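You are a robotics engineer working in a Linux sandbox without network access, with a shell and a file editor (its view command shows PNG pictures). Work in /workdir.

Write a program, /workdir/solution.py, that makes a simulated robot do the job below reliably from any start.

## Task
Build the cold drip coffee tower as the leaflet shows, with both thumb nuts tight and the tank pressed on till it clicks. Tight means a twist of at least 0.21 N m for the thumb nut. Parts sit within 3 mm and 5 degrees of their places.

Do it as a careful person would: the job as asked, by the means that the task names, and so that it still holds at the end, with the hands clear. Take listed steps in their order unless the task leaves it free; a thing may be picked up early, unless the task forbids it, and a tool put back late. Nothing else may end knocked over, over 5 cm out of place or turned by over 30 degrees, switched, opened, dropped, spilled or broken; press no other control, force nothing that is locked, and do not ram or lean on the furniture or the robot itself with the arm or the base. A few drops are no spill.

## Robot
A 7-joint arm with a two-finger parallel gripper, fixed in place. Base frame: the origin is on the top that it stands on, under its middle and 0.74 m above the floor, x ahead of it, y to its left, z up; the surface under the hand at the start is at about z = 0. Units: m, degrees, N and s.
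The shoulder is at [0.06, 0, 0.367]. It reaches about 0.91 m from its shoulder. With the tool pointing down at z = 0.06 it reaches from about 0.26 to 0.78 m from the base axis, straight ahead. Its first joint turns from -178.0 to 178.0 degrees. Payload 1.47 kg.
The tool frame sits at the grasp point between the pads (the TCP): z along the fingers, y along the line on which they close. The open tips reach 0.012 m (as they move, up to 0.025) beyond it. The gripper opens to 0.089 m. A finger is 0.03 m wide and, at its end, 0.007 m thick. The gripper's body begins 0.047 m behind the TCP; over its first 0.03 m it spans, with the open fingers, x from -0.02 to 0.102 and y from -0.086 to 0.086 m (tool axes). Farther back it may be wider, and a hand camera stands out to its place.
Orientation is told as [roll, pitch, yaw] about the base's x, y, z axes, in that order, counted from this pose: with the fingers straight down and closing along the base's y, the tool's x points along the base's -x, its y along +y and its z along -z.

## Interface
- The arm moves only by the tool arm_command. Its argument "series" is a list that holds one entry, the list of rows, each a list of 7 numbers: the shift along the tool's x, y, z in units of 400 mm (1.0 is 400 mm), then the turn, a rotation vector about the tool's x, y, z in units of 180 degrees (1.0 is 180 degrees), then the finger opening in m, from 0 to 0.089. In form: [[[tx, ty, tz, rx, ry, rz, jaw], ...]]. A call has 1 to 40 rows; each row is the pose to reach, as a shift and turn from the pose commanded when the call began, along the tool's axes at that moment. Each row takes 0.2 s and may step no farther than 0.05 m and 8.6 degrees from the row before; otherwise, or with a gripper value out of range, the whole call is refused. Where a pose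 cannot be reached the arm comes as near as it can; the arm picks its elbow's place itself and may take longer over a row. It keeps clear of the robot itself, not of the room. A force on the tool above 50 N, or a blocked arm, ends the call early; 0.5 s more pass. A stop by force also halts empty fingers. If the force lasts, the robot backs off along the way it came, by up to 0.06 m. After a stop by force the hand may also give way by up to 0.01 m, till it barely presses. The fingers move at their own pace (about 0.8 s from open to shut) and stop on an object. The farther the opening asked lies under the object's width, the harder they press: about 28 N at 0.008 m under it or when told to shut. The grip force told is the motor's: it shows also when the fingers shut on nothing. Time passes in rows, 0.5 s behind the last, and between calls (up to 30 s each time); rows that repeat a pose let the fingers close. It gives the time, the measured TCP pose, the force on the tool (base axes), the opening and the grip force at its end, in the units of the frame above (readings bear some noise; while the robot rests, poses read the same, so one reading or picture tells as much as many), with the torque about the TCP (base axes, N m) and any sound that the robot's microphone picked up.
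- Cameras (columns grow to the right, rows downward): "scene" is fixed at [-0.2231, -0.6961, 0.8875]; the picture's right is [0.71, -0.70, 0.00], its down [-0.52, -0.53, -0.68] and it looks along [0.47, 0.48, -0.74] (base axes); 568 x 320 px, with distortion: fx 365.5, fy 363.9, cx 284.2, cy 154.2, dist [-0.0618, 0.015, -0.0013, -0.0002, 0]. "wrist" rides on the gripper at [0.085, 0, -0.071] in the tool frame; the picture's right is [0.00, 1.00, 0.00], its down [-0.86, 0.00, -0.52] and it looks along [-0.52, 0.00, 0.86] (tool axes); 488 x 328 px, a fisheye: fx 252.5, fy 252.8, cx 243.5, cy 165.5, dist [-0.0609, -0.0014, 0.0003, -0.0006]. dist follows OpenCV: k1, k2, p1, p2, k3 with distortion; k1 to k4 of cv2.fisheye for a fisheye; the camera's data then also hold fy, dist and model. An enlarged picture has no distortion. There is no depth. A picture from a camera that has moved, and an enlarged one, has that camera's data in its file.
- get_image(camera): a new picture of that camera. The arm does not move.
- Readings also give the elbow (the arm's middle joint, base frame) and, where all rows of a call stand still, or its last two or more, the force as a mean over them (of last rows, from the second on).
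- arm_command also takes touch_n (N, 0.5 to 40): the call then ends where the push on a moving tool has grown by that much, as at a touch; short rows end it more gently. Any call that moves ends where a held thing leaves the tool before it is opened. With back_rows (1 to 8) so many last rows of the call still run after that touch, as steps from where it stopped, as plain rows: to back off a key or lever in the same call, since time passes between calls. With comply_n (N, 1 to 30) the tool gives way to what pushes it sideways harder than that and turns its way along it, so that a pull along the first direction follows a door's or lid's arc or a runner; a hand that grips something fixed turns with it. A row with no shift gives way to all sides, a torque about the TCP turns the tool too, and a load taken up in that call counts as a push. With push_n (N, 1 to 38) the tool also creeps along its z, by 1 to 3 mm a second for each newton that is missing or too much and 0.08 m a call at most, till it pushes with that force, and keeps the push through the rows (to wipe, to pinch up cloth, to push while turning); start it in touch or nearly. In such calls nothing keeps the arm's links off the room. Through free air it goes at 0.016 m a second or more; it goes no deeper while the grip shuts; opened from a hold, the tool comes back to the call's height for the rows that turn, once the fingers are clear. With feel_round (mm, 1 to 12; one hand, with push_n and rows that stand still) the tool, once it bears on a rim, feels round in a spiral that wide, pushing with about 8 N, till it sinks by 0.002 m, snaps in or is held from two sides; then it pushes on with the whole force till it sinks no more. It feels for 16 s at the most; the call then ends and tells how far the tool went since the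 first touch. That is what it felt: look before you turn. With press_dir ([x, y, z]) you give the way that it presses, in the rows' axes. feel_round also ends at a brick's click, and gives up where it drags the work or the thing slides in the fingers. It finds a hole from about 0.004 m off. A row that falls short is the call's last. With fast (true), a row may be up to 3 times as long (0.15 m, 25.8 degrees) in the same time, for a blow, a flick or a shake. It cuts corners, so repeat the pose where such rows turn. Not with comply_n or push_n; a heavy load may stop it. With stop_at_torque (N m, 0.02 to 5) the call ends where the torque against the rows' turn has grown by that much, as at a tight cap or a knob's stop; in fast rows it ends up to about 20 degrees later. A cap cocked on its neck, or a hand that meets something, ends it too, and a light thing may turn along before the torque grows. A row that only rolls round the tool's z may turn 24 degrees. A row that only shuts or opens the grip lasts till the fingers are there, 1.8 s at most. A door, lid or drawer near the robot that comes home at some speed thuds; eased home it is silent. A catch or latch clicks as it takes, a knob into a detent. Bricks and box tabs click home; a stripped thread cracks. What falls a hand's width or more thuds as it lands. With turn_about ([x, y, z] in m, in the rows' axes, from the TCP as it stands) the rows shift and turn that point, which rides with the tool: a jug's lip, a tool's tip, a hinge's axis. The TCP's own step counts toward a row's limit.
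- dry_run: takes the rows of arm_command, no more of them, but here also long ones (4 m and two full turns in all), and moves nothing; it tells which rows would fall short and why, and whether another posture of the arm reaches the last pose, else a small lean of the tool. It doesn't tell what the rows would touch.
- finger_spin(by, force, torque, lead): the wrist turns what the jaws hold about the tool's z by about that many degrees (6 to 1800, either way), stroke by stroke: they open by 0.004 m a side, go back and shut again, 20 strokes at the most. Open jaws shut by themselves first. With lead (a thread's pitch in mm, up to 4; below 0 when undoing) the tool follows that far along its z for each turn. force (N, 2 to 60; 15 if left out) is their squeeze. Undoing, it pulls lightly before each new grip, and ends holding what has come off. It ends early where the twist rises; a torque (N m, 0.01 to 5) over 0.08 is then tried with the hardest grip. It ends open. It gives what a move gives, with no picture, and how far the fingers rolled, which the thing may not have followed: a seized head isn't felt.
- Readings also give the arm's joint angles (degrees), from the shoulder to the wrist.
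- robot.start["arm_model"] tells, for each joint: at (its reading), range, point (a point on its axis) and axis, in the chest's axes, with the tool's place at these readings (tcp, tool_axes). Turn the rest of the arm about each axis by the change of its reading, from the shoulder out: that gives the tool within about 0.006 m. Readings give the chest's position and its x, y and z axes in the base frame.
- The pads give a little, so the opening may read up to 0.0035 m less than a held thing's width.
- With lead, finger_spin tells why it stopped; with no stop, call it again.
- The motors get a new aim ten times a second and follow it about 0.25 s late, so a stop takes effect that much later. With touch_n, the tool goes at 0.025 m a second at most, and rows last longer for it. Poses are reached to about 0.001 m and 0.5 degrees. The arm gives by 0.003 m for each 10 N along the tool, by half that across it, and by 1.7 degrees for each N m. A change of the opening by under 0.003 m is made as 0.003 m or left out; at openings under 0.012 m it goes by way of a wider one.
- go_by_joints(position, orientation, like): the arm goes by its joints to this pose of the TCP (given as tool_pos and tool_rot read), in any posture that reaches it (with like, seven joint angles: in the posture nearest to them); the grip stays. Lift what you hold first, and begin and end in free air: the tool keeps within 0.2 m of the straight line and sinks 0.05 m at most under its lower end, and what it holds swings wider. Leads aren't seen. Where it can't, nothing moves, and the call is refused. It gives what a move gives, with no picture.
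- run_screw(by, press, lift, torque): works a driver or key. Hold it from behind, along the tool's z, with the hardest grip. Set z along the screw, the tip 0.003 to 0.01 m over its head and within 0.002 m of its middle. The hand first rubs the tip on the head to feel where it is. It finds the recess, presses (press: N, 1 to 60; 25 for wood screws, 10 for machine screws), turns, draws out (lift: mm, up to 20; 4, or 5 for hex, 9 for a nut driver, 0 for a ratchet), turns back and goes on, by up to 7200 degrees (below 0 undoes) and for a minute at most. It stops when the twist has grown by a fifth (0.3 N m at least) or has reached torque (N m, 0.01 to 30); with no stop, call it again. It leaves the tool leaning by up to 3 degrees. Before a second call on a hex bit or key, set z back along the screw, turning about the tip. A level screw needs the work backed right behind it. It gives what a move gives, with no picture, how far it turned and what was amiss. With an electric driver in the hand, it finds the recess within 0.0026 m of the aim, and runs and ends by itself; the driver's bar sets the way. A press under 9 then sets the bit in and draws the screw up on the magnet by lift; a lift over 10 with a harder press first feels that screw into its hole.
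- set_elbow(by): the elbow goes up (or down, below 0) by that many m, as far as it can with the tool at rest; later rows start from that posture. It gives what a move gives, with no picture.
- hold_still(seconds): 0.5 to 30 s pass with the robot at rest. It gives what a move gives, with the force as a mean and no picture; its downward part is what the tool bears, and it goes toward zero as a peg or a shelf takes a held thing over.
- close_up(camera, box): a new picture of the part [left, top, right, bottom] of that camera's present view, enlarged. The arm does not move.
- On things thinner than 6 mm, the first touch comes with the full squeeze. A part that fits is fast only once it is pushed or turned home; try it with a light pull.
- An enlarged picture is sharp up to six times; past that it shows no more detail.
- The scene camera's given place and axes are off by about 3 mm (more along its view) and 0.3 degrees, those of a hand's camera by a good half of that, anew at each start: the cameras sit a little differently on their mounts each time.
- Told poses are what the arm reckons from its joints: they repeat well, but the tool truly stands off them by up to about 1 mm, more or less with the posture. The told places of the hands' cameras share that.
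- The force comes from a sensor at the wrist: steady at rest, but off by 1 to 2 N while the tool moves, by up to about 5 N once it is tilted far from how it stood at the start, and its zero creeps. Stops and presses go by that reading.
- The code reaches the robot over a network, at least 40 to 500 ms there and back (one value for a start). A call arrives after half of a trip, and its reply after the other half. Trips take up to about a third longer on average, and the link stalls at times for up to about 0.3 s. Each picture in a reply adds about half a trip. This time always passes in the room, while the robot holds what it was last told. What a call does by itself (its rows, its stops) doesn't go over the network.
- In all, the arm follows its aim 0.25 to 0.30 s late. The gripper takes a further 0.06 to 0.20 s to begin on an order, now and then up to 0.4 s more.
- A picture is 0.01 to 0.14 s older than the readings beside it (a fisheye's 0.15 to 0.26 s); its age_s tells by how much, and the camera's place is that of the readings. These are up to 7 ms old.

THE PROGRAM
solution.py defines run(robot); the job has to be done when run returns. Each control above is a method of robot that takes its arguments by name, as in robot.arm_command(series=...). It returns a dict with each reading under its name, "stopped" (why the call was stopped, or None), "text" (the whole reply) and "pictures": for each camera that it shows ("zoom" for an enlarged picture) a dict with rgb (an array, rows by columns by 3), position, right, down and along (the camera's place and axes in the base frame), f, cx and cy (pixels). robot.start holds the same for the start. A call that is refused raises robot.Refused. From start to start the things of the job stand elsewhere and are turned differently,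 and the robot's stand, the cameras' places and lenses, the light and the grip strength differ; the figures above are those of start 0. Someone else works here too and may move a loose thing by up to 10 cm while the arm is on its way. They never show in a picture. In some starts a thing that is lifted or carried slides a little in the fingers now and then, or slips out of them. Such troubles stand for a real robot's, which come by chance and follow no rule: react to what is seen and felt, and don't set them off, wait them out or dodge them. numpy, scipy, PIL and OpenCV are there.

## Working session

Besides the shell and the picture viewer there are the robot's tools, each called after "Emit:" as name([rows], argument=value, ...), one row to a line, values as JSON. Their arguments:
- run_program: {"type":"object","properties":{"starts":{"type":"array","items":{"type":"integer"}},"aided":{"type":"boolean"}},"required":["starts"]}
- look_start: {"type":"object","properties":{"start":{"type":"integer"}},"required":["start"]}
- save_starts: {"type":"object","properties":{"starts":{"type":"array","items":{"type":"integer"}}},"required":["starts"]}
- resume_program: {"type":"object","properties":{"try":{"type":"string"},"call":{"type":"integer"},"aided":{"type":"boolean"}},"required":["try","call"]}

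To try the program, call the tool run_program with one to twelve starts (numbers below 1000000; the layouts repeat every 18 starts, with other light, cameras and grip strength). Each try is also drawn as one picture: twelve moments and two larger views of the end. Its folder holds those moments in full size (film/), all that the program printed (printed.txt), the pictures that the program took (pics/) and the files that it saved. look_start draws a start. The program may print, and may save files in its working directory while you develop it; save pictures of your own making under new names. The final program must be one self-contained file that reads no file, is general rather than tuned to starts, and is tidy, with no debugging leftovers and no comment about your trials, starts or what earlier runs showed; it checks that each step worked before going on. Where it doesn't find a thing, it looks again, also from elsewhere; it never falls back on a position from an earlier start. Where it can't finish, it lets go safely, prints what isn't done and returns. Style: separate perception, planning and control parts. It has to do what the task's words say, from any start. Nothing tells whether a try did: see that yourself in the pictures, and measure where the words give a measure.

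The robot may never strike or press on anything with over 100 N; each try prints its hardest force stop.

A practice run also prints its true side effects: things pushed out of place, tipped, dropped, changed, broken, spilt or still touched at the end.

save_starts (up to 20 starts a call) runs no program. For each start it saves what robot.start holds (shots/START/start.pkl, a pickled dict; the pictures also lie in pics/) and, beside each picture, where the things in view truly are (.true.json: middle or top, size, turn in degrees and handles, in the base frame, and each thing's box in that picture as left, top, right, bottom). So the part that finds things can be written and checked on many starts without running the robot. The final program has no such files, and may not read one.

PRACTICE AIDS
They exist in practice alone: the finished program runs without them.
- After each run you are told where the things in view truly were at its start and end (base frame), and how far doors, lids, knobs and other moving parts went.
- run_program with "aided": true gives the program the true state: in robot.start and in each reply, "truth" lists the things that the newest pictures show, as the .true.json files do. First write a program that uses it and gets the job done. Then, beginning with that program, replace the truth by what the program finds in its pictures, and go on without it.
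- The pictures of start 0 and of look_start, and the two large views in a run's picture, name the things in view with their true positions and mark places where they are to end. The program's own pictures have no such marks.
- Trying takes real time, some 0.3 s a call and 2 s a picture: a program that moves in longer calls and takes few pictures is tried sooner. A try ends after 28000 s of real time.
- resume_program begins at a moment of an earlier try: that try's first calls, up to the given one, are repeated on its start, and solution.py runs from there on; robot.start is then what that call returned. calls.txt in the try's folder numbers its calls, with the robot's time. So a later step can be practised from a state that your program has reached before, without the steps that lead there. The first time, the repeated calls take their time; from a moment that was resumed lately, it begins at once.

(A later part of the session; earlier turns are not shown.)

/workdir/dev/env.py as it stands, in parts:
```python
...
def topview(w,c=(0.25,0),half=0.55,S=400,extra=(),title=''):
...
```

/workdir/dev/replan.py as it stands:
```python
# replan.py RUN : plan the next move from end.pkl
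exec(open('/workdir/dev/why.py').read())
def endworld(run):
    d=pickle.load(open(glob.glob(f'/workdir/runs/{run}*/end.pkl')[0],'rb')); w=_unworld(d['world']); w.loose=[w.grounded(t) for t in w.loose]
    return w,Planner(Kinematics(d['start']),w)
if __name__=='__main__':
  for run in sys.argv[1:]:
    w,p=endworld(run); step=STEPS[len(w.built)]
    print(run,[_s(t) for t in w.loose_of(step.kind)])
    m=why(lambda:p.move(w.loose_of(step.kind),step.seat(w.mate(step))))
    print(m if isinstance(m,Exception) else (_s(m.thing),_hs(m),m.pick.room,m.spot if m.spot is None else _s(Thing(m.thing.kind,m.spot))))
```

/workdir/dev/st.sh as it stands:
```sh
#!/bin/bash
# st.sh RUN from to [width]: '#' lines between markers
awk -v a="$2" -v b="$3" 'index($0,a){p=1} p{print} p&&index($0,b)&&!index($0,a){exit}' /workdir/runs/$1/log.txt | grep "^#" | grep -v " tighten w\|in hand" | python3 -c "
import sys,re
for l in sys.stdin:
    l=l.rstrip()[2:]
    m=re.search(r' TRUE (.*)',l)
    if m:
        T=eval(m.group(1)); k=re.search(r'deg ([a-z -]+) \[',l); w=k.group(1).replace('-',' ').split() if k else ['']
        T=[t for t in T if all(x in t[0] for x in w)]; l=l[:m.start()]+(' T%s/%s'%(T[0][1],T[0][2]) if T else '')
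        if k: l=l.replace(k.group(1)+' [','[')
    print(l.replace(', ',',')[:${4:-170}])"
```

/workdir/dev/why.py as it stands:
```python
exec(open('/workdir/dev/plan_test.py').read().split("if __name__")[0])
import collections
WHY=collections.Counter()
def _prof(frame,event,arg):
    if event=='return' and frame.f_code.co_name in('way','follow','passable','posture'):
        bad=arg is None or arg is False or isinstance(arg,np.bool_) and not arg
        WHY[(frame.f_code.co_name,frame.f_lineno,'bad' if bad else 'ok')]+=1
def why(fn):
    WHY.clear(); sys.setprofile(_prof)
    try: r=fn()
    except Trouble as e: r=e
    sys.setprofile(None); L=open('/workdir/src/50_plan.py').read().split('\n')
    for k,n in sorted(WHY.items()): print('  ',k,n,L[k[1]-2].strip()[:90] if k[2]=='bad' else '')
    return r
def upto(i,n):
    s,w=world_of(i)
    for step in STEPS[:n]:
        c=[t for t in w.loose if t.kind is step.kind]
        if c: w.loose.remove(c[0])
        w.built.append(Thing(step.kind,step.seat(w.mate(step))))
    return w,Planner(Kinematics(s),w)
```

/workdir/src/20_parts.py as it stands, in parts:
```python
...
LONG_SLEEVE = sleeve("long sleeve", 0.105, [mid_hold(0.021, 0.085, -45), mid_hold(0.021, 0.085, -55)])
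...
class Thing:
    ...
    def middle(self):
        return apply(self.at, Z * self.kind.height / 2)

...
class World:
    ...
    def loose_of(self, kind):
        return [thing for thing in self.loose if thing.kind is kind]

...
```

Emit:
run_program(starts=[108,109,110,111,113,115,117,119,121,122,123,124], aided=true)

```text
start 108: the program ran to its end; ended at 2449 s after 1246 calls; force stops 0; side effects: none; picture: runs/023_start108/film.png
truly, at the start (base frame, m): drip tower base middle [0.288, -0.136, 0.122], turned 6.0 degrees; long sleeve middle [0.433, 0.217, 0.063], turned -90.0 degrees; short sleeve middle [0.226, 0.234, 0.038], turned 131.0 degrees; rod collar middle [0.31, 0.28, 0.004], turned 12.0 degrees; long sleeve middle [0.433, 0.147, 0.063], turned -90.0 degrees; short sleeve middle [0.326, 0.072, 0.038], turned -84.0 degrees; rod collar middle [0.39, 0.209, 0.014], turned 26.0 degrees; wide hole shelf middle [0.174, 0.05, 0.025], turned -96.0 degrees; small hole shelf middle [0.261, 0.041, 0.025], turned -96.0 degrees; small carafe middle [0.261, -0.36, 0.037], turned 158.0 degrees; grounds cup middle [0.306, -0.65, 0.033], turned -175.0 degrees; stem filter middle [0.263, -0.515, 0.038], turned 104.0 degrees; drip valve middle [0.155, -0.29, 0.02], turned -180.0 degrees; tank lid middle [0.106, -0.38, 0.015], turned 102.0 degrees; thumb nut middle [0.523, 0.137, 0.008], turned -123.0 degrees; thumb nut middle [0.344, -0.026, 0.009], turned -122.0 degrees
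truly, at the end (base frame, m): drip tower base middle [0.288, -0.135, 0.122], turned 6.0 degrees; long sleeve middle [0.357, -0.127, 0.074], turned -149.0 degrees; short sleeve middle [0.357, -0.128, 0.174], turned 14.0 degrees; rod collar middle [0.219, -0.143, 0.226], turned -100.0 degrees; long sleeve middle [0.219, -0.143, 0.074], turned -91.0 degrees; short sleeve middle [0.218, -0.143, 0.174], turned -172.0 degrees; rod collar middle [0.358, -0.128, 0.226], turned -13.0 degrees; wide hole shelf middle [0.288, -0.136, 0.132], turned -174.0 degrees; small hole shelf middle [0.289, -0.135, 0.217], turned -174.0 degrees; small carafe middle [0.287, -0.136, 0.059], turned -165.0 degrees; grounds cup middle [0.288, -0.137, 0.142], turned -124.0 degrees; stem filter middle [0.288, -0.138, 0.151], turned 152.0 degrees; drip valve middle [0.289, -0.136, 0.222], turned -152.0 degrees; tank lid middle [0.29, -0.137, 0.321], turned 168.0 degrees; thumb nut middle [0.218, -0.143, 0.237], turned 139.0 degrees; thumb nut middle [0.358, -0.128, 0.237], turned -143.0 degrees
Trying again: forced drop.
Trying again: the wide-hole shelf is not where it was.
Trying again: forced drop.
Trying again: forced drop.
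Trying again: the short sleeve has slid in the fingers.
The tower is built.

start 109: the program ran to its end; ended at 1800 s after 1081 calls; force stops 0; side effects: none; picture: runs/023_start109/film.png
truly, at the start (base frame, m): drip tower base middle [0.268, -0.253, 0.122], turned -88.0 degrees; long sleeve middle [0.418, 0.098, 0.063], turned -90.0 degrees; short sleeve middle [0.497, 0.067, 0.038], turned -150.0 degrees; rod collar middle [0.384, 0.19, 0.004], turned 113.0 degrees; long sleeve middle [0.417, 0.028, 0.063], turned -90.0 degrees; short sleeve middle [0.403, -0.016, 0.048], turned -65.0 degrees; rod collar middle [0.546, -0.075, 0.004], turned -88.0 degrees; wide hole shelf middle [0.183, 0.011, 0.025], turned -97.0 degrees; small hole shelf middle [0.27, 0.0, 0.025], turned -97.0 degrees; small carafe middle [0.033, -0.344, 0.037], turned 152.0 degrees; grounds cup middle [0.405, -0.412, 0.033], turned 94.0 degrees; stem filter middle [0.216, -0.513, 0.038], turned 172.0 degrees; drip valve middle [0.217, -0.619, 0.02], turned 151.0 degrees; tank lid middle [0.278, -0.716, 0.015], turned -158.0 degrees; thumb nut middle [0.418, -0.319, 0.008], turned -134.0 degrees; thumb nut middle [0.37, 0.102, 0.018], turned 132.0 degrees
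truly, at the end (base frame, m): drip tower base middle [0.268, -0.251, 0.122], turned -88.0 degrees; long sleeve middle [0.271, -0.322, 0.074], turned -170.0 degrees; short sleeve middle [0.272, -0.321, 0.174], turned 128.0 degrees; long sleeve middle [0.267, -0.181, 0.074], turned 24.0 degrees; short sleeve middle [0.266, -0.181, 0.174], turned -149.0 degrees; rod collar middle [0.266, -0.181, 0.226], turned 153.0 degrees; wide hole shelf middle [0.269, -0.251, 0.132], turned 92.0 degrees; small hole shelf middle [0.269, -0.251, 0.217], turned 92.0 degrees; small carafe middle [0.269, -0.251, 0.059], turned -176.0 degrees; grounds cup middle [0.269, -0.251, 0.142], turned 80.0 degrees; drip valve middle [0.27, -0.251, 0.222], turned 167.0 degrees; tank lid middle [0.271, -0.251, 0.321], turned 9.0 degrees; thumb nut middle [0.266, -0.181, 0.237], turned -161.0 degrees; thumb nut middle [0.271, -0.321, 0.237], turned 26.0 degrees; water tank middle [0.27, -0.251, 0.273], turned 2.0 degrees; leaflet middle [0.58, -0.327, 0.133], turned -90.0 degrees
Trying again: forced drop.
Trying again: forced drop.
Trying again: forced drop.
The tower is built.

start 110: the program ran to its end; ended at 1511 s after 829 calls; force stops 0; side effects: none; picture: runs/023_start110/film.png
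truly, at the start (base frame, m): drip tower base middle [0.276, -0.115, 0.122], turned -128.0 degrees; long sleeve middle [0.672, 0.059, 0.063], turned -135.0 degrees; short sleeve middle [0.601, 0.059, 0.048], turned 78.0 degrees; rod collar middle [0.559, 0.125, 0.004], turned -97.0 degrees; long sleeve middle [0.622, 0.01, 0.063], turned -135.0 degrees; short sleeve middle [0.589, -0.123, 0.01], turned -136.0 degrees; rod collar middle [0.496, 0.268, 0.004], turned -65.0 degrees; wide hole shelf middle [0.332, 0.139, 0.025], turned -115.0 degrees; small hole shelf middle [0.412, 0.102, 0.025], turned -115.0 degrees; small carafe middle [0.15, -0.502, 0.037], turned 49.0 degrees; grounds cup middle [0.395, -0.182, 0.033], turned 84.0 degrees; stem filter middle [-0.104, -0.351, 0.038], turned 149.0 degrees; drip valve middle [0.059, -0.269, 0.02], turned 91.0 degrees; tank lid middle [0.083, -0.36, 0.015], turned 75.0 degrees; thumb nut middle [0.718, -0.085, 0.008], turned -27.0 degrees; thumb nut middle [0.654, 0.167, 0.008], turned 171.0 degrees
truly, at the end (base frame, m): drip tower base middle [0.276, -0.115, 0.122], turned -128.0 degrees; long sleeve middle [0.319, -0.06, 0.074], turned -61.0 degrees; short sleeve middle [0.547, -0.12, 0.01], turned -36.0 degrees; rod collar middle [0.559, 0.125, 0.004], turned -97.0 degrees; long sleeve middle [0.233, -0.17, 0.074], turned -122.0 degrees; short sleeve middle [0.161, -0.5, 0.038], turned 65.0 degrees; rod collar middle [0.496, 0.268, 0.004], turned -65.0 degrees; wide hole shelf middle [0.277, -0.115, 0.132], turned -128.0 degrees; small hole shelf middle [0.399, 0.38, 0.005], turned 139.0 degrees; small carafe middle [0.276, -0.115, 0.059], turned 147.0 degrees; grounds cup middle [0.278, -0.115, 0.142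], turned 121.0 degrees; stem filter middle [0.278, -0.114, 0.151], turned -100.0 degrees; drip valve middle [0.059, -0.269, 0.02], turned 91.0 degrees; tank lid middle [0.083, -0.36, 0.015], turned 75.0 degrees; thumb nut middle [0.718, -0.085, 0.008], turned -27.0 degrees; thumb nut middle [0.654, 0.167, 0.008], turned 171.0 degrees
Trying again: the wide-hole shelf is not where it was.
Trying again: forced drop.
Trying again: the short sleeve is not where it was.
Trying again: the hand met something on its way to the short sleeve.
Trying again: the fingers did not close on the short sleeve.
Trying again: the hand met something on its way to the short sleeve.
Trying again: the hand met something on its way to the short sleeve.
Trying again: the hand met something on its way to the short sleeve.
Trying again: the hand met something on its way to the short sleeve.
Trying again: the hand met something on its way to the short sleeve.
Trying again: the hand met something on its way to the short sleeve.
Stopped: the short sleeve could not be built in. Not built in: short sleeve, short sleeve, small-hole shelf, collar, collar, thumb nut, thumb nut, drip valve, tank, lid.

start 111: the program ran to its end; ended at 1002 s after 517 calls; force stops 0; side effects: none; picture: runs/023_start111/film.png
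truly, at the start (base frame, m): drip tower base middle [0.298, -0.111, 0.122], turned -84.0 degrees; long sleeve middle [0.433, 0.317, 0.063], turned -90.0 degrees; short sleeve middle [0.455, 0.062, 0.038], turned -85.0 degrees; rod collar middle [0.514, 0.179, 0.004], turned 65.0 degrees; long sleeve middle [0.433, 0.247, 0.063], turned -90.0 degrees; short sleeve middle [0.266, 0.344, 0.038], turned 34.0 degrees; rod collar middle [0.31, 0.211, 0.004], turned 65.0 degrees; wide hole shelf middle [0.158, 0.182, 0.025], turned -92.0 degrees; small hole shelf middle [0.246, 0.178, 0.025], turned -92.0 degrees; small carafe middle [0.176, -0.195, 0.037], turned 19.0 degrees; grounds cup middle [0.007, -0.384, 0.033], turned -12.0 degrees; stem filter middle [0.082, -0.297, 0.038], turned -139.0 degrees; drip valve middle [0.42, -0.108, 0.02], turned -25.0 degrees; tank lid middle [0.381, -0.375, 0.015], turned 138.0 degrees; thumb nut middle [0.404, 0.023, 0.008], turned -85.0 degrees; water tank middle [0.288, -0.321, 0.028], turned 83.0 degrees
truly, at the end (base frame, m): drip tower base middle [0.298, -0.111, 0.122], turned -84.0 degrees; long sleeve middle [0.305, -0.181, 0.075], turned -174.0 degrees; short sleeve middle [0.28, -0.5, 0.01], turned 24.0 degrees; rod collar middle [0.514, 0.179, 0.004], turned 65.0 degrees; long sleeve middle [0.466, 0.017, 0.01], turned 178.0 degrees; short sleeve middle [0.266, 0.344, 0.038], turned 34.0 degrees; rod collar middle [0.31, 0.211, 0.004], turned 65.0 degrees; wide hole shelf middle [0.158, 0.182, 0.025], turned -92.0 degrees; small hole shelf middle [0.246, 0.178, 0.025], turned -92.0 degrees; small carafe middle [0.176, -0.195, 0.037], turned 19.0 degrees; grounds cup middle [0.007, -0.384, 0.033], turned -12.0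 degrees; stem filter middle [0.082, -0.297, 0.038], turned -139.0 degrees; drip valve middle [0.42, -0.108, 0.02], turned -25.0 degrees; tank lid middle [0.381, -0.375, 0.015], turned 138.0 degrees; thumb nut middle [0.56, 0.3, 0.008], turned -45.0 degrees; water tank middle [0.288, -0.321, 0.028], turned 83.0 degrees
Trying again: forced drop.
Trying again: the short sleeve is not where it was.
Trying again: the arm was stopped: stopped in row 1: the held thing left the tool; the commanded pose is now the measured one.
Stopped: the long sleeve could not be built in. Not built in: long sleeve, carafe, wide-hole shelf, grounds cup, stem filter, short sleeve, short sleeve, small-hole shelf, collar, collar, thumb nut, thumb nut, drip valve, tank, lid.

start 113: the program ran to its end; ended at 1780 s after 1050 calls; force stops 0; side effects: none; picture: runs/023_start113/film.png
truly, at the start (base frame, m): drip tower base middle [0.27, -0.159, 0.122], turned -104.0 degrees; long sleeve middle [0.419, 0.279, 0.063], turned -88.0 degrees; short sleeve middle [0.347, -0.007, 0.038], turned -119.0 degrees; rod collar middle [0.433, 0.355, 0.004], turned -101.0 degrees; long sleeve middle [0.422, 0.209, 0.063], turned -88.0 degrees; short sleeve middle [0.626, 0.169, 0.038], turned 79.0 degrees; rod collar middle [0.363, 0.292, 0.014], turned -48.0 degrees; wide hole shelf middle [0.17, 0.092, 0.025], turned -75.0 degrees; small hole shelf middle [0.255, 0.115, 0.025], turned -75.0 degrees; small carafe middle [0.42, -0.273, 0.037], turned -174.0 degrees; grounds cup middle [0.09, -0.247, 0.033], turned 4.0 degrees; stem filter middle [0.061, -0.419, 0.038], turned -17.0 degrees; drip valve middle [0.319, -0.35, 0.02], turned -82.0 degrees; tank lid middle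 [0.259, -0.572, 0.015], turned -156.0 degrees; thumb nut middle [0.407, -0.007, 0.008], turned -65.0 degrees; thumb nut middle [0.203, 0.279, 0.008], turned -171.0 degrees
truly, at the end (base frame, m): drip tower base middle [0.27, -0.159, 0.122], turned -104.0 degrees; long sleeve middle [0.287, -0.091, 0.074], turned -113.0 degrees; short sleeve middle [0.253, -0.227, 0.174], turned 173.0 degrees; rod collar middle [0.253, -0.226, 0.226], turned 134.0 degrees; long sleeve middle [0.253, -0.227, 0.074], turned -147.0 degrees; short sleeve middle [0.286, -0.091, 0.174], turned 24.0 degrees; rod collar middle [0.288, -0.091, 0.226], turned -21.0 degrees; wide hole shelf middle [0.27, -0.159, 0.132], turned -104.0 degrees; small hole shelf middle [0.27, -0.159, 0.217], turned 76.0 degrees; small carafe middle [0.27, -0.159, 0.059], turned 141.0 degrees; grounds cup middle [0.271, -0.159, 0.142], turned 19.0 degrees; drip valve middle [0.27, -0.16, 0.222], turned -62.0 degrees; tank lid middle [0.271, -0.16, 0.321], turned -123.0 degrees; thumb nut middle [0.253, -0.227, 0.237], turned -162.0 degrees; thumb nut middle [0.287, -0.091, 0.237], turned 113.0 degrees; water tank middle [0.27, -0.16, 0.273], turned -90.0 degrees
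Trying again: the fingers did not close on the collar.
Trying again: forced drop.
Trying again: forced drop.
The tower is built.

start 115: the program ran to its end; ended at 705 s after 307 calls; force stops 0; side effects: none; picture: runs/023_start115/film.png
truly, at the start (base frame, m): drip tower base middle [0.413, -0.117, 0.122], turned 24.0 degrees; long sleeve middle [0.742, 0.13, 0.063], turned -135.0 degrees; short sleeve middle [0.684, -0.056, 0.038], turned 151.0 degrees; rod collar middle [0.55, 0.181, 0.004], turned -121.0 degrees; long sleeve middle [0.693, 0.08, 0.063], turned -135.0 degrees; short sleeve middle [0.542, 0.045, 0.048], turned 65.0 degrees; rod collar middle [0.844, 0.072, 0.004], turned 172.0 degrees; wide hole shelf middle [0.325, 0.184, 0.025], turned -119.0 degrees; small hole shelf middle [0.402, 0.142, 0.025], turned -119.0 degrees; small carafe middle [0.067, -0.192, 0.037], turned 155.0 degrees; grounds cup middle [0.224, 0.003, 0.033], turned 143.0 degrees; stem filter middle [0.169, 0.107, 0.038], turned -57.0 degrees; drip valve middle [0.001, -0.281, 0.02], turned -179.0 degrees; tank lid middle [0.187, -0.263, 0.015], turned -165.0 degrees; thumb nut middle [0.721, -0.016, 0.008], turned 154.0 degrees; thumb nut middle [0.672, 0.138, 0.018], turned -14.0 degrees
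truly, at the end (base frame, m): drip tower base middle [0.413, -0.117, 0.122], turned 24.0 degrees; long sleeve middle [0.555, -0.111, 0.01], turned -41.0 degrees; short sleeve middle [0.684, -0.056, 0.038], turned 151.0 degrees; rod collar middle [0.55, 0.181, 0.004], turned -121.0 degrees; long sleeve middle [0.349, -0.146, 0.075], turned -102.0 degrees; short sleeve middle [0.542, 0.045, 0.048], turned 65.0 degrees; rod collar middle [0.844, 0.072, 0.004], turned 172.0 degrees; wide hole shelf middle [0.325, 0.184, 0.025], turned -119.0 degrees; small hole shelf middle [0.402, 0.142, 0.025], turned -119.0 degrees; small carafe middle [0.067, -0.192, 0.037], turned 155.0 degrees; grounds cup middle [0.224, 0.003, 0.033], turned 143.0 degrees; stem filter middle [0.169, 0.107, 0.038], turned -57.0 degrees; drip valve middle [0.001, -0.281, 0.02], turned -179.0 degrees; tank lid middle [0.187, -0.263, 0.015], turned -165.0 degrees; thumb nut middle [0.721, -0.016, 0.008], turned 154.0 degrees; thumb nut middle [0.672, 0.139, 0.018], turned -14.0 degrees
Trying again: forced drop.
Trying again: the hand cannot get at the long sleeve.
Trying again: the hand cannot get at the long sleeve.
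Trying again: the hand cannot get at the long sleeve.
Trying again: the hand cannot get at the long sleeve.
Trying again: the hand cannot get at the long sleeve.
Trying again: the hand cannot get at the long sleeve.
Trying again: the hand cannot get at the long sleeve.
Trying again: the hand cannot get at the long sleeve.
Trying again: the hand cannot get at the long sleeve.
Trying again: the hand cannot get at the long sleeve.
Trying again: the hand cannot get at the long sleeve.
Stopped: the long sleeve could not be built in. Not built in: long sleeve, carafe, wide-hole shelf, grounds cup, stem filter, short sleeve, short sleeve, small-hole shelf, collar, collar, thumb nut, thumb nut, drip valve, tank, lid.

start 117: the program ran to its end; ended at 1878 s after 1050 calls; force stops 0; side effects: none; picture: runs/023_start117/film.png
truly, at the start (base frame, m): drip tower base middle [0.257, -0.187, 0.122], turned 132.0 degrees; long sleeve middle [0.633, 0.01, 0.063], turned -132.0 degrees; short sleeve middle [0.403, -0.136, 0.038], turned -7.0 degrees; rod collar middle [0.634, 0.086, 0.004], turned 118.0 degrees; long sleeve middle [0.586, -0.042, 0.063], turned -132.0 degrees; short sleeve middle [0.782, 0.019, 0.038], turned 171.0 degrees; rod collar middle [0.628, -0.142, 0.004], turned -96.0 degrees; wide hole shelf middle [0.32, 0.164, 0.025], turned -168.0 degrees; small hole shelf middle [0.338, 0.078, 0.025], turned -168.0 degrees; small carafe middle [0.095, -0.262, 0.037], turned -79.0 degrees; grounds cup middle [0.021, -0.521, 0.033], turned -77.0 degrees; stem filter middle [0.108, -0.458, 0.038], turned 67.0 degrees; drip valve middle [0.354, -0.086, 0.02], turned -175.0 degrees; tank lid middle [-0.121, -0.24, 0.015], turned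 55.0 degrees; thumb nut middle [0.592, 0.206, 0.008], turned 163.0 degrees; thumb nut middle [0.421, -0.198, 0.008], turned -167.0 degrees
truly, at the end (base frame, m): drip tower base middle [0.252, -0.187, 0.122], turned 130.0 degrees; long sleeve middle [0.207, -0.134, 0.074], turned 72.0 degrees; short sleeve middle [0.207, -0.134, 0.174], turned -102.0 degrees; wide hole shelf middle [0.252, -0.188, 0.132], turned -50.0 degrees; small hole shelf middle [0.252, -0.187, 0.217], turned 130.0 degrees; small carafe middle [0.252, -0.188, 0.059], turned -69.0 degrees; grounds cup middle [0.252, -0.188, 0.142], turned -6.0 degrees; drip valve middle [0.252, -0.186, 0.222], turned 153.0 degrees; tank lid middle [0.253, -0.187, 0.321], turned 124.0 degrees; thumb nut middle [0.207, -0.134, 0.237], turned 110.0 degrees; thumb nut middle [0.297, -0.241, 0.237], turned 160.0 degrees; water tank middle [0.252, -0.186, 0.273], turned -66.0 degrees; leaflet middle [0.478, -0.348, 0.133], turned -135.0 degrees
Trying again: forced drop.
Trying again: forced drop.
Trying again: forced drop.
The tower is built.

start 119: the program ran to its end; ended at 1957 s after 1120 calls; force stops 0; side effects: none; picture: runs/023_start119/film.png
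truly, at the start (base frame, m): drip tower base middle [0.14, -0.231, 0.122], turned 138.0 degrees; long sleeve middle [0.601, -0.011, 0.063], turned -135.0 degrees; short sleeve middle [0.324, -0.112, 0.038], turned -26.0 degrees; rod collar middle [0.64, -0.17, 0.004], turned -167.0 degrees; long sleeve middle [0.552, -0.061, 0.063], turned -135.0 degrees; short sleeve middle [0.542, 0.12, 0.038], turned 90.0 degrees; rod collar middle [0.483, 0.131, 0.004], turned 48.0 degrees; wide hole shelf middle [0.327, 0.118, 0.025], turned -163.0 degrees; small hole shelf middle [0.352, 0.034, 0.025], turned -163.0 degrees; small carafe middle [0.15, -0.607, 0.037], turned 70.0 degrees; grounds cup middle [-0.124, -0.525, 0.033], turned 38.0 degrees; stem filter middle [-0.017, -0.361, 0.038], turned -56.0 degrees; drip valve middle [0.098, -0.405, 0.02], turned 138.0 degrees; tank lid middle [0.0, -0.537, 0.015], turned 121.0 degrees; thumb nut middle [0.559, -0.149, 0.008], turned -73.0 degrees; thumb nut middle [0.491, -0.134, 0.018], turned 87.0 degrees
truly, at the end (base frame, m): drip tower base middle [0.141, -0.231, 0.122], turned 138.0 degrees; long sleeve middle [0.089, -0.184, 0.074], turned -177.0 degrees; short sleeve middle [0.089, -0.184, 0.174], turned 87.0 degrees; short sleeve middle [0.194, -0.278, 0.174], turned -19.0 degrees; wide hole shelf middle [0.141, -0.231, 0.132], turned -42.0 degrees; small hole shelf middle [0.141, -0.231, 0.217], turned 138.0 degrees; small carafe middle [0.14, -0.231, 0.059], turned 163.0 degrees; grounds cup middle [0.14, -0.23, 0.142], turned 86.0 degrees; drip valve middle [0.141, -0.231, 0.222], turned 157.0 degrees; tank lid middle [0.14, -0.232, 0.321], turned 140.0 degrees; thumb nut middle [0.089, -0.184, 0.237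], turned -115.0 degrees; thumb nut middle [0.193, -0.277, 0.237], turned -31.0 degrees; water tank middle [0.141, -0.231, 0.273], turned -147.0 degrees; leaflet middle [0.403, -0.412, 0.133], turned -137.0 degrees
Trying again: forced drop.
Trying again: forced drop.
Trying again: forced drop.
The tower is built.

start 121: the program ran to its end; ended at 2100 s after 1233 calls; force stops 0; side effects: none; picture: runs/023_start121/film.png
truly, at the start (base frame, m): drip tower base middle [0.26, -0.065, 0.122], turned -101.0 degrees; long sleeve middle [0.433, 0.317, 0.063], turned -90.0 degrees; short sleeve middle [0.129, 0.3, 0.038], turned -69.0 degrees; rod collar middle [0.189, 0.304, 0.004], turned -157.0 degrees; long sleeve middle [0.433, 0.247, 0.063], turned -90.0 degrees; short sleeve middle [0.414, 0.382, 0.038], turned 12.0 degrees; rod collar middle [0.551, 0.175, 0.004], turned 65.0 degrees; wide hole shelf middle [0.164, 0.168, 0.025], turned -86.0 degrees; small hole shelf middle [0.252, 0.175, 0.025], turned -86.0 degrees; small carafe middle [0.381, -0.12, 0.037], turned 85.0 degrees; grounds cup middle [0.216, -0.331, 0.033], turned 170.0 degrees; stem filter middle [0.447, -0.367, 0.038], turned -66.0 degrees; drip valve middle [0.062, -0.357, 0.02], turned 34.0 degrees; tank lid middle [0.394, -0.275, 0.015], turned -46.0 degrees; thumb nut middle [0.375, -0.038, 0.008], turned 148.0 degrees; thumb nut middle [0.442, 0.007, 0.008], turned -119.0 degrees
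truly, at the end (base frame, m): drip tower base middle [0.258, -0.066, 0.122], turned -102.0 degrees; long sleeve middle [0.273, 0.003, 0.074], turned -118.0 degrees; short sleeve middle [0.273, 0.002, 0.174], turned -126.0 degrees; rod collar middle [0.243, -0.134, 0.226], turned 70.0 degrees; long sleeve middle [0.243, -0.135, 0.074], turned -110.0 degrees; short sleeve middle [0.243, -0.134, 0.174], turned -44.0 degrees; rod collar middle [0.273, 0.002, 0.226], turned 45.0 degrees; wide hole shelf middle [0.258, -0.066, 0.132], turned 77.0 degrees; small hole shelf middle [0.258, -0.066, 0.217], turned 77.0 degrees; small carafe middle [0.257, -0.066, 0.059], turned 28.0 degrees; grounds cup middle [0.259, -0.067, 0.142], turned -44.0 degrees; drip valve middle [0.258, -0.066, 0.222], turned 80.0 degrees; tank lid middle [0.259, -0.067, 0.321], turned -14.0 degrees; thumb nut middle [0.273, 0.003, 0.237], turned 101.0 degrees; thumb nut middle [0.242, -0.134, 0.237], turned 123.0 degrees; water tank middle [0.258, -0.066, 0.273], turned 77.0 degrees
Trying again: the wide-hole shelf has slid in the fingers.
Trying again: the wide-hole shelf is not where it was.
Trying again: forced drop.
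Trying again: forced drop.
Trying again: forced drop.
The tower is built.

start 122: the program ran to its end; ended at 2662 s after 1591 calls; force stops 0; side effects: none; picture: runs/023_start122/film.png
truly, at the start (base frame, m): drip tower base middle [0.215, -0.161, 0.122], turned -130.0 degrees; long sleeve middle [0.604, 0.014, 0.063], turned -141.0 degrees; short sleeve middle [0.686, -0.098, 0.038], turned -159.0 degrees; rod collar middle [0.626, 0.177, 0.004], turned 111.0 degrees; long sleeve middle [0.549, -0.03, 0.063], turned -141.0 degrees; short sleeve middle [0.598, -0.16, 0.038], turned -47.0 degrees; rod collar middle [0.438, 0.199, 0.004], turned -110.0 degrees; wide hole shelf middle [0.304, 0.115, 0.025], turned -164.0 degrees; small hole shelf middle [0.327, 0.03, 0.025], turned -164.0 degrees; small carafe middle [0.111, -0.457, 0.037], turned -139.0 degrees; grounds cup middle [-0.151, -0.271, 0.033], turned 120.0 degrees; stem filter middle [-0.061, -0.362, 0.038], turned -34.0 degrees; drip valve middle [0.207, -0.318, 0.02], turned -100.0 degrees; tank lid middle [-0.07, -0.551, 0.015], turned 50.0 degrees; thumb nut middle [0.346, -0.232, 0.008], turned -140.0 degrees; thumb nut middle [0.368, -0.165, 0.008], turned -144.0 degrees
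truly, at the end (base frame, m): drip tower base middle [0.274, -0.121, 0.122], turned -142.0 degrees; long sleeve middle [0.219, -0.165, 0.075], turned -140.0 degrees; short sleeve middle [0.686, -0.098, 0.038], turned -159.0 degrees; rod collar middle [0.626, 0.177, 0.004], turned 111.0 degrees; long sleeve middle [0.329, -0.078, 0.075], turned -84.0 degrees; short sleeve middle [0.598, -0.16, 0.038], turned -47.0 degrees; rod collar middle [0.438, 0.199, 0.004], turned -110.0 degrees; wide hole shelf middle [0.305, -0.143, 0.206], turned 70.0 degrees; small hole shelf middle [0.327, 0.03, 0.025], turned -164.0 degrees; small carafe middle [0.274, -0.122, 0.059], turned -128.0 degrees; grounds cup middle [-0.151, -0.271, 0.033], turned 120.0 degrees; stem filter middle [-0.061, -0.362, 0.038], turned -34.0 degrees; drip valve middle [0.207, -0.318, 0.02], turned -100.0 degrees; tank lid middle [-0.07, -0.551, 0.015], turned 50.0 degrees; thumb nut middle [0.346, -0.232, 0.008], turned -140.0 degrees; thumb nut middle [0.368, -0.165, 0.008], turned -144.0 degrees
Trying again: forced drop.
Trying again: the hand met something on its way to the carafe.
Trying again: the wide-hole shelf has slid in the fingers.
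Trying again: the wide-hole shelf does not go onto its seat.
Trying again: the arm was stopped: the held thing left the tool; the commanded pose is now the measured one.
Trying again: the wide-hole shelf is not to be found.
Trying again: the wide-hole shelf is not to be found.
Trying again: the wide-hole shelf is not to be found.
Trying again: the wide-hole shelf is not to be found.
Trying again: the wide-hole shelf is not to be found.
Trying again: the wide-hole shelf is not to be found.
Trying again: the wide-hole shelf is not to be found.
Trying again: the wide-hole shelf is not to be found.
Trying again: the wide-hole shelf is not to be found.
Stopped: the wide-hole shelf could not be built in. Not built in: wide-hole shelf, grounds cup, stem filter, short sleeve, short sleeve, small-hole shelf, collar, collar, thumb nut, thumb nut, drip valve, tank, lid.

start 123: the program ran to its end; ended at 2134 s after 1136 calls; force stops 0; side effects: none; picture: runs/023_start123/film.png
truly, at the start (base frame, m): drip tower base middle [0.278, -0.089, 0.122], turned -99.0 degrees; long sleeve middle [0.433, 0.317, 0.063], turned -90.0 degrees; short sleeve middle [0.444, 0.066, 0.038], turned 96.0 degrees; rod collar middle [0.233, 0.377, 0.004], turned -32.0 degrees; long sleeve middle [0.433, 0.247, 0.063], turned -90.0 degrees; short sleeve middle [0.214, 0.328, 0.038], turned -22.0 degrees; rod collar middle [0.424, -0.104, 0.004], turned -129.0 degrees; wide hole shelf middle [0.18, 0.141, 0.025], turned -84.0 degrees; small hole shelf middle [0.268, 0.151, 0.025], turned -84.0 degrees; small carafe middle [0.428, -0.426, 0.037], turned -74.0 degrees; grounds cup middle [0.133, -0.486, 0.033], turned -93.0 degrees; stem filter middle [0.139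, -0.271, 0.038], turned 56.0 degrees; drip valve middle [0.309, -0.384, 0.02], turned -104.0 degrees; tank lid middle [0.224, -0.425, 0.015], turned -140.0 degrees; thumb nut middle [0.356, 0.064, 0.008], turned -165.0 degrees; thumb nut middle [0.365, 0.253, 0.018], turned 170.0 degrees
truly, at the end (base frame, m): drip tower base middle [0.276, -0.089, 0.122], turned -100.0 degrees; long sleeve middle [0.289, -0.021, 0.074], turned -133.0 degrees; short sleeve middle [0.264, -0.158, 0.174], turned 11.0 degrees; rod collar middle [0.264, -0.158, 0.226], turned -166.0 degrees; long sleeve middle [0.264, -0.158, 0.074], turned -77.0 degrees; short sleeve middle [0.289, -0.02, 0.174], turned -100.0 degrees; rod collar middle [0.289, -0.02, 0.226], turned -154.0 degrees; wide hole shelf middle [0.277, -0.089, 0.132], turned 80.0 degrees; small hole shelf middle [0.276, -0.089, 0.217], turned 80.0 degrees; small carafe middle [0.277, -0.089, 0.059], turned -97.0 degrees; grounds cup middle [0.277, -0.09, 0.142], turned -68.0 degrees; drip valve middle [0.276, -0.088, 0.222], turned -84.0 degrees; tank lid middle [0.276, -0.088, 0.321], turned -86.0 degrees; thumb nut middle [0.264, -0.158, 0.237], turned 35.0 degrees; thumb nut middle [0.289, -0.02, 0.237], turned 92.0 degrees; water tank middle [0.276, -0.088, 0.273], turned -40.0 degrees
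Trying again: forced drop.
Trying again: the wide-hole shelf is not where it was.
Trying again: forced drop.
Trying again: the small-hole shelf is not where it was.
Trying again: forced drop.
The tower is built.

start 124: the program ran to its end; ended at 2234 s after 1199 calls; force stops 0; side effects: none; picture: runs/023_start124/film.png
truly, at the start (base frame, m): drip tower base middle [0.343, 0.17, 0.122], turned 5.0 degrees; long sleeve middle [0.427, 0.589, 0.063], turned -92.0 degrees; short sleeve middle [0.286, 0.386, 0.01], turned 84.0 degrees; rod collar middle [0.492, 0.647, 0.004], turned 143.0 degrees; long sleeve middle [0.425, 0.519, 0.063], turned -92.0 degrees; short sleeve middle [0.467, 0.463, 0.038], turned -120.0 degrees; rod collar middle [0.199, 0.498, 0.004], turned 155.0 degrees; wide hole shelf middle [0.077, 0.364, 0.025], turned -113.0 degrees; small hole shelf middle [0.158, 0.33, 0.025], turned -113.0 degrees; small carafe middle [0.187, 0.103, 0.037], turned 22.0 degrees; grounds cup middle [0.389, 0.046, 0.033], turned -160.0 degrees; stem filter middle [0.2, -0.237, 0.038], turned -117.0 degrees; drip valve middle [0.416, 0.315, 0.02], turned 102.0 degrees; tank lid middle [0.419, -0.195, 0.015], turned 61.0 degrees; thumb nut middle [0.332, 0.596, 0.013], turned -71.0 degrees; thumb nut middle [0.518, 0.482, 0.008], turned 96.0 degrees
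truly, at the end (base frame, m): drip tower base middle [0.343, 0.17, 0.122], turned 6.0 degrees; long sleeve middle [0.413, 0.177, 0.074], turned -150.0 degrees; short sleeve middle [0.413, 0.177, 0.174], turned -62.0 degrees; rod collar middle [0.413, 0.177, 0.226], turned -75.0 degrees; long sleeve middle [0.274, 0.162, 0.074], turned 169.0 degrees; short sleeve middle [0.274, 0.163, 0.174], turned -106.0 degrees; rod collar middle [0.274, 0.163, 0.226], turned 146.0 degrees; wide hole shelf middle [0.344, 0.17, 0.132], turned -174.0 degrees; small hole shelf middle [0.344, 0.17, 0.217], turned -174.0 degrees; small carafe middle [0.344, 0.169, 0.059], turned 57.0 degrees; grounds cup middle [0.344, 0.169, 0.142], turned -139.0 degrees; stem filter middle [0.345, 0.168, 0.151], turned -33.0 degrees; drip valve middle [0.344, 0.169, 0.222], turned 93.0 degrees; tank lid middle [0.345, 0.169, 0.321], turned 127.0 degrees; thumb nut middle [0.413, 0.177, 0.237], turned -28.0 degrees; thumb nut middle [0.273, 0.163, 0.237], turned 100.0 degrees
Trying again: the wide-hole shelf is not where it was.
Trying again: forced drop.
Trying again: forced drop.
Trying again: forced drop.
The tower is built.
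```

```bash
cd /workdir
dev/st.sh 023_start110 "=== STEP 6" "END" 140 | grep -v "check w\|^guess" | cut -c1-150 | head -50
```

```text
=== STEP 6 short sleeve call 404
move 0.3s short sleeve [602.8,58.2,47.5] t0.0 y0.0 hold 0 room 60.0 spot None
d106 _sight w1.29 ev1.00 len0.27 d [1.2,-0.7,1.2] 0.0deg [603.9,57.5,48.7] t0.0 y180.0  T[0.602,0.059,0.048]/0
d107 _sight w1.35 ev0.98 len0.27 d [1.0,-0.5,1.5] 0.0deg [603.8,57.7,49.0] t0.0 y-180.0  T[0.602,0.059,0.048]/0
d108 _gripped w1.40 ev0.99 len0.19 d [-0.5,-0.6,0.0] 0.0deg [603.3,58.1,47.5] t0.0 y180.0  T[0.603,0.059,0.048]/1
d109 _fit_slid w1.41 ev0.99 len0.19 d [-0.0,-0.0,-0.1] 0.5deg [603.3,58.1,47.4] t0.5 y180.0  T[0.603,0.059,0.048]/1
d110 _fit_held w1.44 ev1.00 len0.19 d [-0.0,0.0,0.0] 0.0deg [603.5,57.7,166.7] t0.0 y180.0  T[0.603,0.059,0.167]/0
d111 _fit_slid w1.43 ev1.00 len0.19 d [-0.0,0.0,-0.0] 0.4deg [603.4,57.7,166.7] t0.3 y180.0  T[0.603,0.059,0.167]/0
d112 _fit_held w1.43 ev1.00 len0.19 d [-0.0,0.0,0.0] 0.0deg [603.5,57.7,166.7] t0.5 y180.0  T[0.603,0.059,0.167]/0
FORCED DROP short sleeve [234.0,-169.7,310.2] t0.4 y156.7
!! travel Trouble forced drop
RECOVER Trouble forced drop
d113 sits_right REJECT ev0.42 len0.23 d [0.0,0.0,0.0] 0.0deg short sleeve [234.0,-170.6,174.8] t0.0 y51.4
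d114 _look_at_seat REJECT ev0.42 len0.23 d [0.0,0.0,0.0] 0.0deg short sleeve [234.0,-170.6,174.8] t0.0 y51.4
d118 identify 1.3s [464.0,-45.0,5.0]
d119 identify 1.4s [397.0,22.0,25.0]
d120 identify 1.3s [294.0,70.0,25.0]
d122 identify 2.2s [547.0,-123.0,10.0] long sleeve [545.1,-118.1,52.6] t0.0 y0.0 ev0.00
d124 identify 2.0s [532.0,-144.0,10.0] short sleeve [549.4,-112.4,37.5] t0.0 y-0.0 ev0.00
move 0.3s short sleeve [549.4,-112.4,37.5] t0.0 y-0.0 hold 0 room 20.0 spot None
d125 _sight w0.80 ev0.77 len0.25 d [2.5,0.9,-0.1] 0.0deg short sleeve [552.0,-111.6,37.4] t0.0 y165.0
d126 _sight w0.71 ev0.68 len0.25 d [2.3,1.0,-0.4] 0.0deg short sleeve [551.8,-111.4,37.1] t0.0 y165.0
d127 _sight REJECT ev0.55 len0.26 d [0.0,0.0,0.0] 0.0deg [549.4,-112.4,37.5] t0.0 y165.0  T[0.543,-0.12,0.021]/107
RECOVER Astray the short sleeve is not where it was
d129 identify 2.6s [547.0,-122.0,10.0] short sleeve [541.1,-121.0,10.4] t90.0 y62.7 ev0.00; long sleeve [580.5,-111.0,52.5] t0.0 y0.0 ev0.00
d130 identify 2.1s [585.0,-118.0,11.0] short sleeve [590.2,-125.0,10.3] t90.0 y132.1 ev0.00
move 25.2s short sleeve [541.1,-121.0,10.4] t90.0 y62.7 hold F0/0 room 9.2 spot None
DRAG [-0.039  -0.0225  0.    ]
d131 _sight w1.22 ev0.80 len0.25 d [0.5,-0.6,-0.1] 1.7deg [541.6,-121.5,10.3] t90.0 y61.0  T[0.543,-0.12,0.021]/107
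d132 _sight w1.14 ev0.80 len0.22 d [-0.4,-2.6,0.8] 1.7deg [540.7,-123.6,11.2] t90.0 y61.0  T[0.543,-0.12,0.021]/107
!! drag Astray the hand met something on its way to the short sleeve
RECOVER Astray the hand met something on its way to the short sleeve
d134 identify 2.7s [545.0,-120.0,10.0] short sleeve [572.2,-105.0,37.6] t0.0 y0.0 ev0.00; long sleeve [584.8,-118.0,10.2] t90.0 y132.4 ev0.0
d135 identify 2.6s [578.0,-112.0,10.0] short sleeve [540.7,-118.1,10.7] t90.0 y70.9 ev0.00
move 0.3s short sleeve [572.2,-105.0,37.5] t0.0 y0.0 hold 0 room 16.1 spot None
d136 _sight w1.07 ev0.84 len0.27 d [0.7,3.4,-0.1] 0.0deg short sleeve [572.9,-101.5,37.4] t0.0 y180.0
d137 _sight w0.95 ev0.77 len0.27 d [-0.3,2.6,0.0] 0.0deg short sleeve [571.8,-102.4,37.5] t0.0 y-180.0
RECOVER Astray the fingers did not close on the short sleeve
d139 identify 2.6s [544.0,-119.0,10.0] short sleeve [541.1,-118.3,10.8] t90.0 y70.2 ev0.00
d140 identify 2.2s [579.0,-112.0,10.0] short sleeve [590.7,-125.0,10.4] t90.0 y131.8 ev0.00
move 25.0s short sleeve [541.1,-118.3,10.4] t90.0 y70.2 hold F0/0 room 8.9 spot None
DRAG [-0.039  -0.0225  0.    ]
d141 _sight w1.28 ev0.91 len0.24 d [0.5,-0.1,0.6] 0.3deg [541.5,-118.4,11.0] t90.0 y69.8  T[0.542,-0.117,0.017]/101
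d142 _sight w1.17 ev0.85 len0.22 d [-0.1,-0.6,-0.4] 1.4deg [541.0,-118.9,10.0] t90.0 y68.8  T[0.542,-0.117,0.017]/101
!! drag Astray the hand met something on its way to the short sleeve
RECOVER Astray the hand met something on its way to the short sleeve
d144 identify 2.4s [546.0,-120.0,10.0] long sleeve [578.8,-109.5,52.3] t0.0 y0.0 ev0.00; short sleeve [542.8,-118.6,10.8] t90.0 y68.6 ev0.00
d145 identify 2.2s [581.0,-113.0,10.0] short sleeve [592.8,-125.9,10.3] t90.0 y131.1 ev0.00
move 25.2s short sleeve [542.8,-118.6,10.4] t90.0 y68.6 hold F0/0 room 8.3 spot None
DRAG [-0.039  -0.0225  0.    ]
```

```bash
cd /workdir; export OMP_NUM_THREADS=1 OPENBLAS_NUM_THREADS=1; cat dev/show.py; python3 dev/show.py 023_start110 d122 d129 d131 d134 d139 d141
```

```text
# show.py run tag [tag..] : overlays (green fit, red prior) of dumped fits
exec(open('/workdir/dev/env.py').read())
ims=[]; run=sys.argv[1]
for tag in sys.argv[2:]:
    if tag.startswith('0'): run=tag; continue
    d=dump(run,tag); scr=[Solid(*s) for s in d.get('screens',[])]
    things=[(TH(d['fit']),(0,255,0))] if 'fit' in d else [(TH(t),(0,255,0)) for t in d['found']]
    for v in d['views'][:int(os.environ.get('NV',4))]:
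        im=overlay(unview(v),things,1,scr); k=380/max(im.shape[:2]); im=cv2.resize(im,None,fx=k,fy=k,interpolation=cv2.INTER_AREA)
        im=np.pad(im,((0,380-im.shape[0]),(0,380-im.shape[1]),(0,0))); cv2.putText(im,tag,(2,12),0,0.45,(0,0,255),1); ims.append(im)
mont(ims,'dev/v.png',min(4,len(ims)),1.0)
```

View /workdir/dev/v.png

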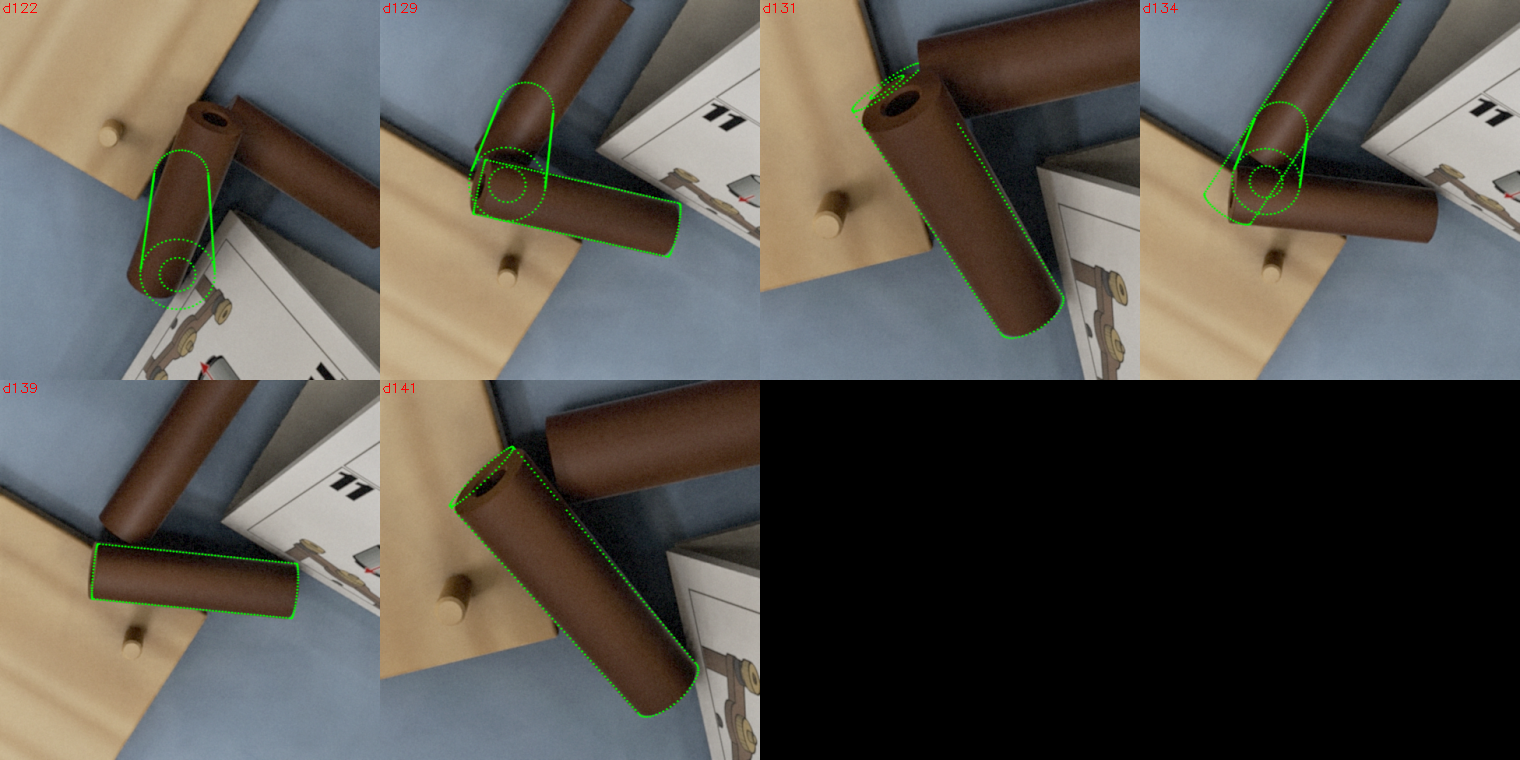

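```bash
cd /workdir; export OMP_NUM_THREADS=1 OPENBLAS_NUM_THREADS=1; dev/st.sh 023_start111 "FORCED" "END" 125 | grep -v "_fit_\|^guess\|_sight w\|_gripped" | head -34; echo; dev/st.sh 023_start115 "FORCED" "END" 125 | grep -v "_fit_\|^guess\|_sight w\|_gripped" | head -7; cat > /tmp/t5.py <<'E'
exec(open('/workdir/dev/replan.py').read().split("if __name__=='__main__':\n  for run")[0])
ims=[]
for r in ('023_start111','023_start115'):
    w,p=endworld(r); t=w.loose_of(LONG_SLEEVE)[0]; ims.append(topview(w,c=t.middle[:2],half=0.25,S=450,title=r))
cv2.imwrite('/workdir/dev/v.png',np.hstack(ims))
E
python3 /tmp/t5.py; python3 dev/replan.py 023_start115
```

```text
FORCED DROP long sleeve [558.0,-46.0,394.1] t45.0 y148.7
!! travel Trouble forced drop
RECOVER Trouble forced drop
d025 identify 3.0s [467.0,19.0,10.0] long sleeve [467.3,18.1,8.6] t90.0 y87.8 ev0.00
move 0.3s long sleeve [433.5,316.5,62.5] t0.0 y0.0 hold 0 room 48.0 spot None
d032 _sight_seat w1.32 ev0.87 len0.20 d [-0.4,0.3,0.1] 0.1deg [297.7,-110.8,121.4] t0.0 y95.8 
d033 _sight_seat w1.36 ev0.88 len0.09 d [0.0,-0.0,0.3] 0.0deg rod [304.8,-180.5,121.7] t0.0 y95.8
insert True [-0.7,0.5,-0.2]
d037 sits_right w1.24 ev0.98 len0.27 d [-0.7,0.5,-1.2] 0.0deg [304.1,-180.0,73.5] t0.0 y95.8  T[0.305,-0.181,0.075]/0
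=== STEP 1 long sleeve call 180
move 6.3s short sleeve [455.0,61.8,37.5] t0.0 y0.0 hold 0 room 18.6 spot short sleeve [560.0,300.0,37.5] t0.0 y121.0
d038 _sight REJECT ev0.57 len0.24 d [0.0,0.0,0.0] 0.0deg short sleeve [455.0,61.8,37.5] t0.0 y-150.0
RECOVER Astray the short sleeve is not where it was
d040 identify 2.7s [468.0,18.0,10.0] long sleeve [467.4,18.2,9.0] t90.0 y87.8 ev0.00
d041 identify 2.7s [405.0,24.0,7.0] short sleeve [403.8,47.1,9.8] t90.0 y8.9 ev0.00; thumb nut [404.5,22.2,7.2] t0.0 y0.0 ev0
d042 identify 1.2s [405.0,48.0,10.0]
move 25.5s short sleeve [403.8,47.1,10.4] t90.0 y8.9 hold F21/15 room 2.8 spot short sleeve [280.0,-500.0,10.4] t90.0 y-66.3
d054 identify 2.4s [281.0,-500.0,10.0] short sleeve [280.3,-500.1,8.2] t90.0 y113.8 ev0.00
move 6.6s thumb nut [404.5,22.2,7.5] t0.0 y0.0 hold 0 room 28.1 spot thumb nut [560.0,300.0,7.5] t0.0 y121.0
!! go Trouble the arm was stopped: stopped in row 1: the held thing left the tool; the commanded pose is now the measured one
RECOVER Trouble the arm was stopped: stopped in row 1: the held thing left the tool; the commanded pose is now the measured o
d060 identify 2.6s [468.0,19.0,10.0] long sleeve [467.4,17.8,9.0] t90.0 y87.8 ev0.00
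d061 identify 1.7s [403.0,32.0,7.0] thumb nut [402.6,31.1,7.2] t0.0 y-0.0 ev0.00
move 7.1s thumb nut [402.6,31.1,7.5] t0.0 y-0.0 hold 0 room 19.3 spot thumb nut [560.0,300.0,7.5] t0.0 y121.0
move 6.4s long sleeve [467.4,17.8,10.4] t90.0 y87.8 hold F0/0 room 8.7 spot None
DRAG [-0.039  -0.0225  0.    ]
d075 identify 1.9s [421.0,-109.0,20.0] drip valve [419.9,-108.8,19.0] t0.0 y-0.0 ev0.00
d076 identify 2.4s [467.0,19.0,10.0] long sleeve [467.1,17.9,9.7] t90.0 y87.9 ev0.00
move 6.2s long sleeve [467.1,17.9,10.4] t90.0 y87.9 hold F0/0 room 8.9 spot None
DRAG [-0.039  -0.0225  0.    ]
d080 identify 1.9s [421.0,-109.0,20.0] drip valve [419.9,-109.1,19.0] t0.0 y-0.0 ev0.00
d081 identify 2.6s [467.0,19.0,10.0] long sleeve [466.9,17.4,9.5] t90.0 y87.9 ev0.00
move 7.1s long sleeve [466.9,17.4,10.4] t90.0 y87.9 hold F0/0 room 9.1 spot None
DRAG [-0.039  -0.0225  0.    ]

FORCED DROP long sleeve [477.7,-90.1,387.5] t0.1 y-141.2
!! travel Trouble forced drop
RECOVER Trouble forced drop
d036 sits_right REJECT ev0.29 len0.32 d [0.0,0.0,0.0] 0.0deg long sleeve [477.0,-89.6,74.3] t0.0 y24.1
d037 _look_at_seat REJECT ev0.29 len0.32 d [0.0,0.0,0.0] 0.0deg long sleeve [477.0,-89.6,74.3] t0.0 y24.1
d039 identify 2.4s [554.0,-112.0,10.0] long sleeve [554.3,-112.4,9.5] t90.0 y49.2 ev0.00
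!! move Trouble the hand cannot get at the long sleeve
023_start115 ['long sleeve [554.4, -112.6, 10.4] t90.0 y49.2']
   ('follow', 108, 'ok') 12 
   ('follow', 109, 'bad') 6 return start
   ('way', 181, 'bad') 540 if lowest < 0.0005:
   ('way', 191, 'bad') 140 else:
   ('way', 199, 'bad') 2 or clearance(load + T[:3, 3] - tool[:3, 3], STAND) < 0.003):
   ('way', 201, 'bad') 6 joints = self.follow(poses, others)
   ('way', 201, 'ok') 12 
the hand cannot get at the long sleeve
```

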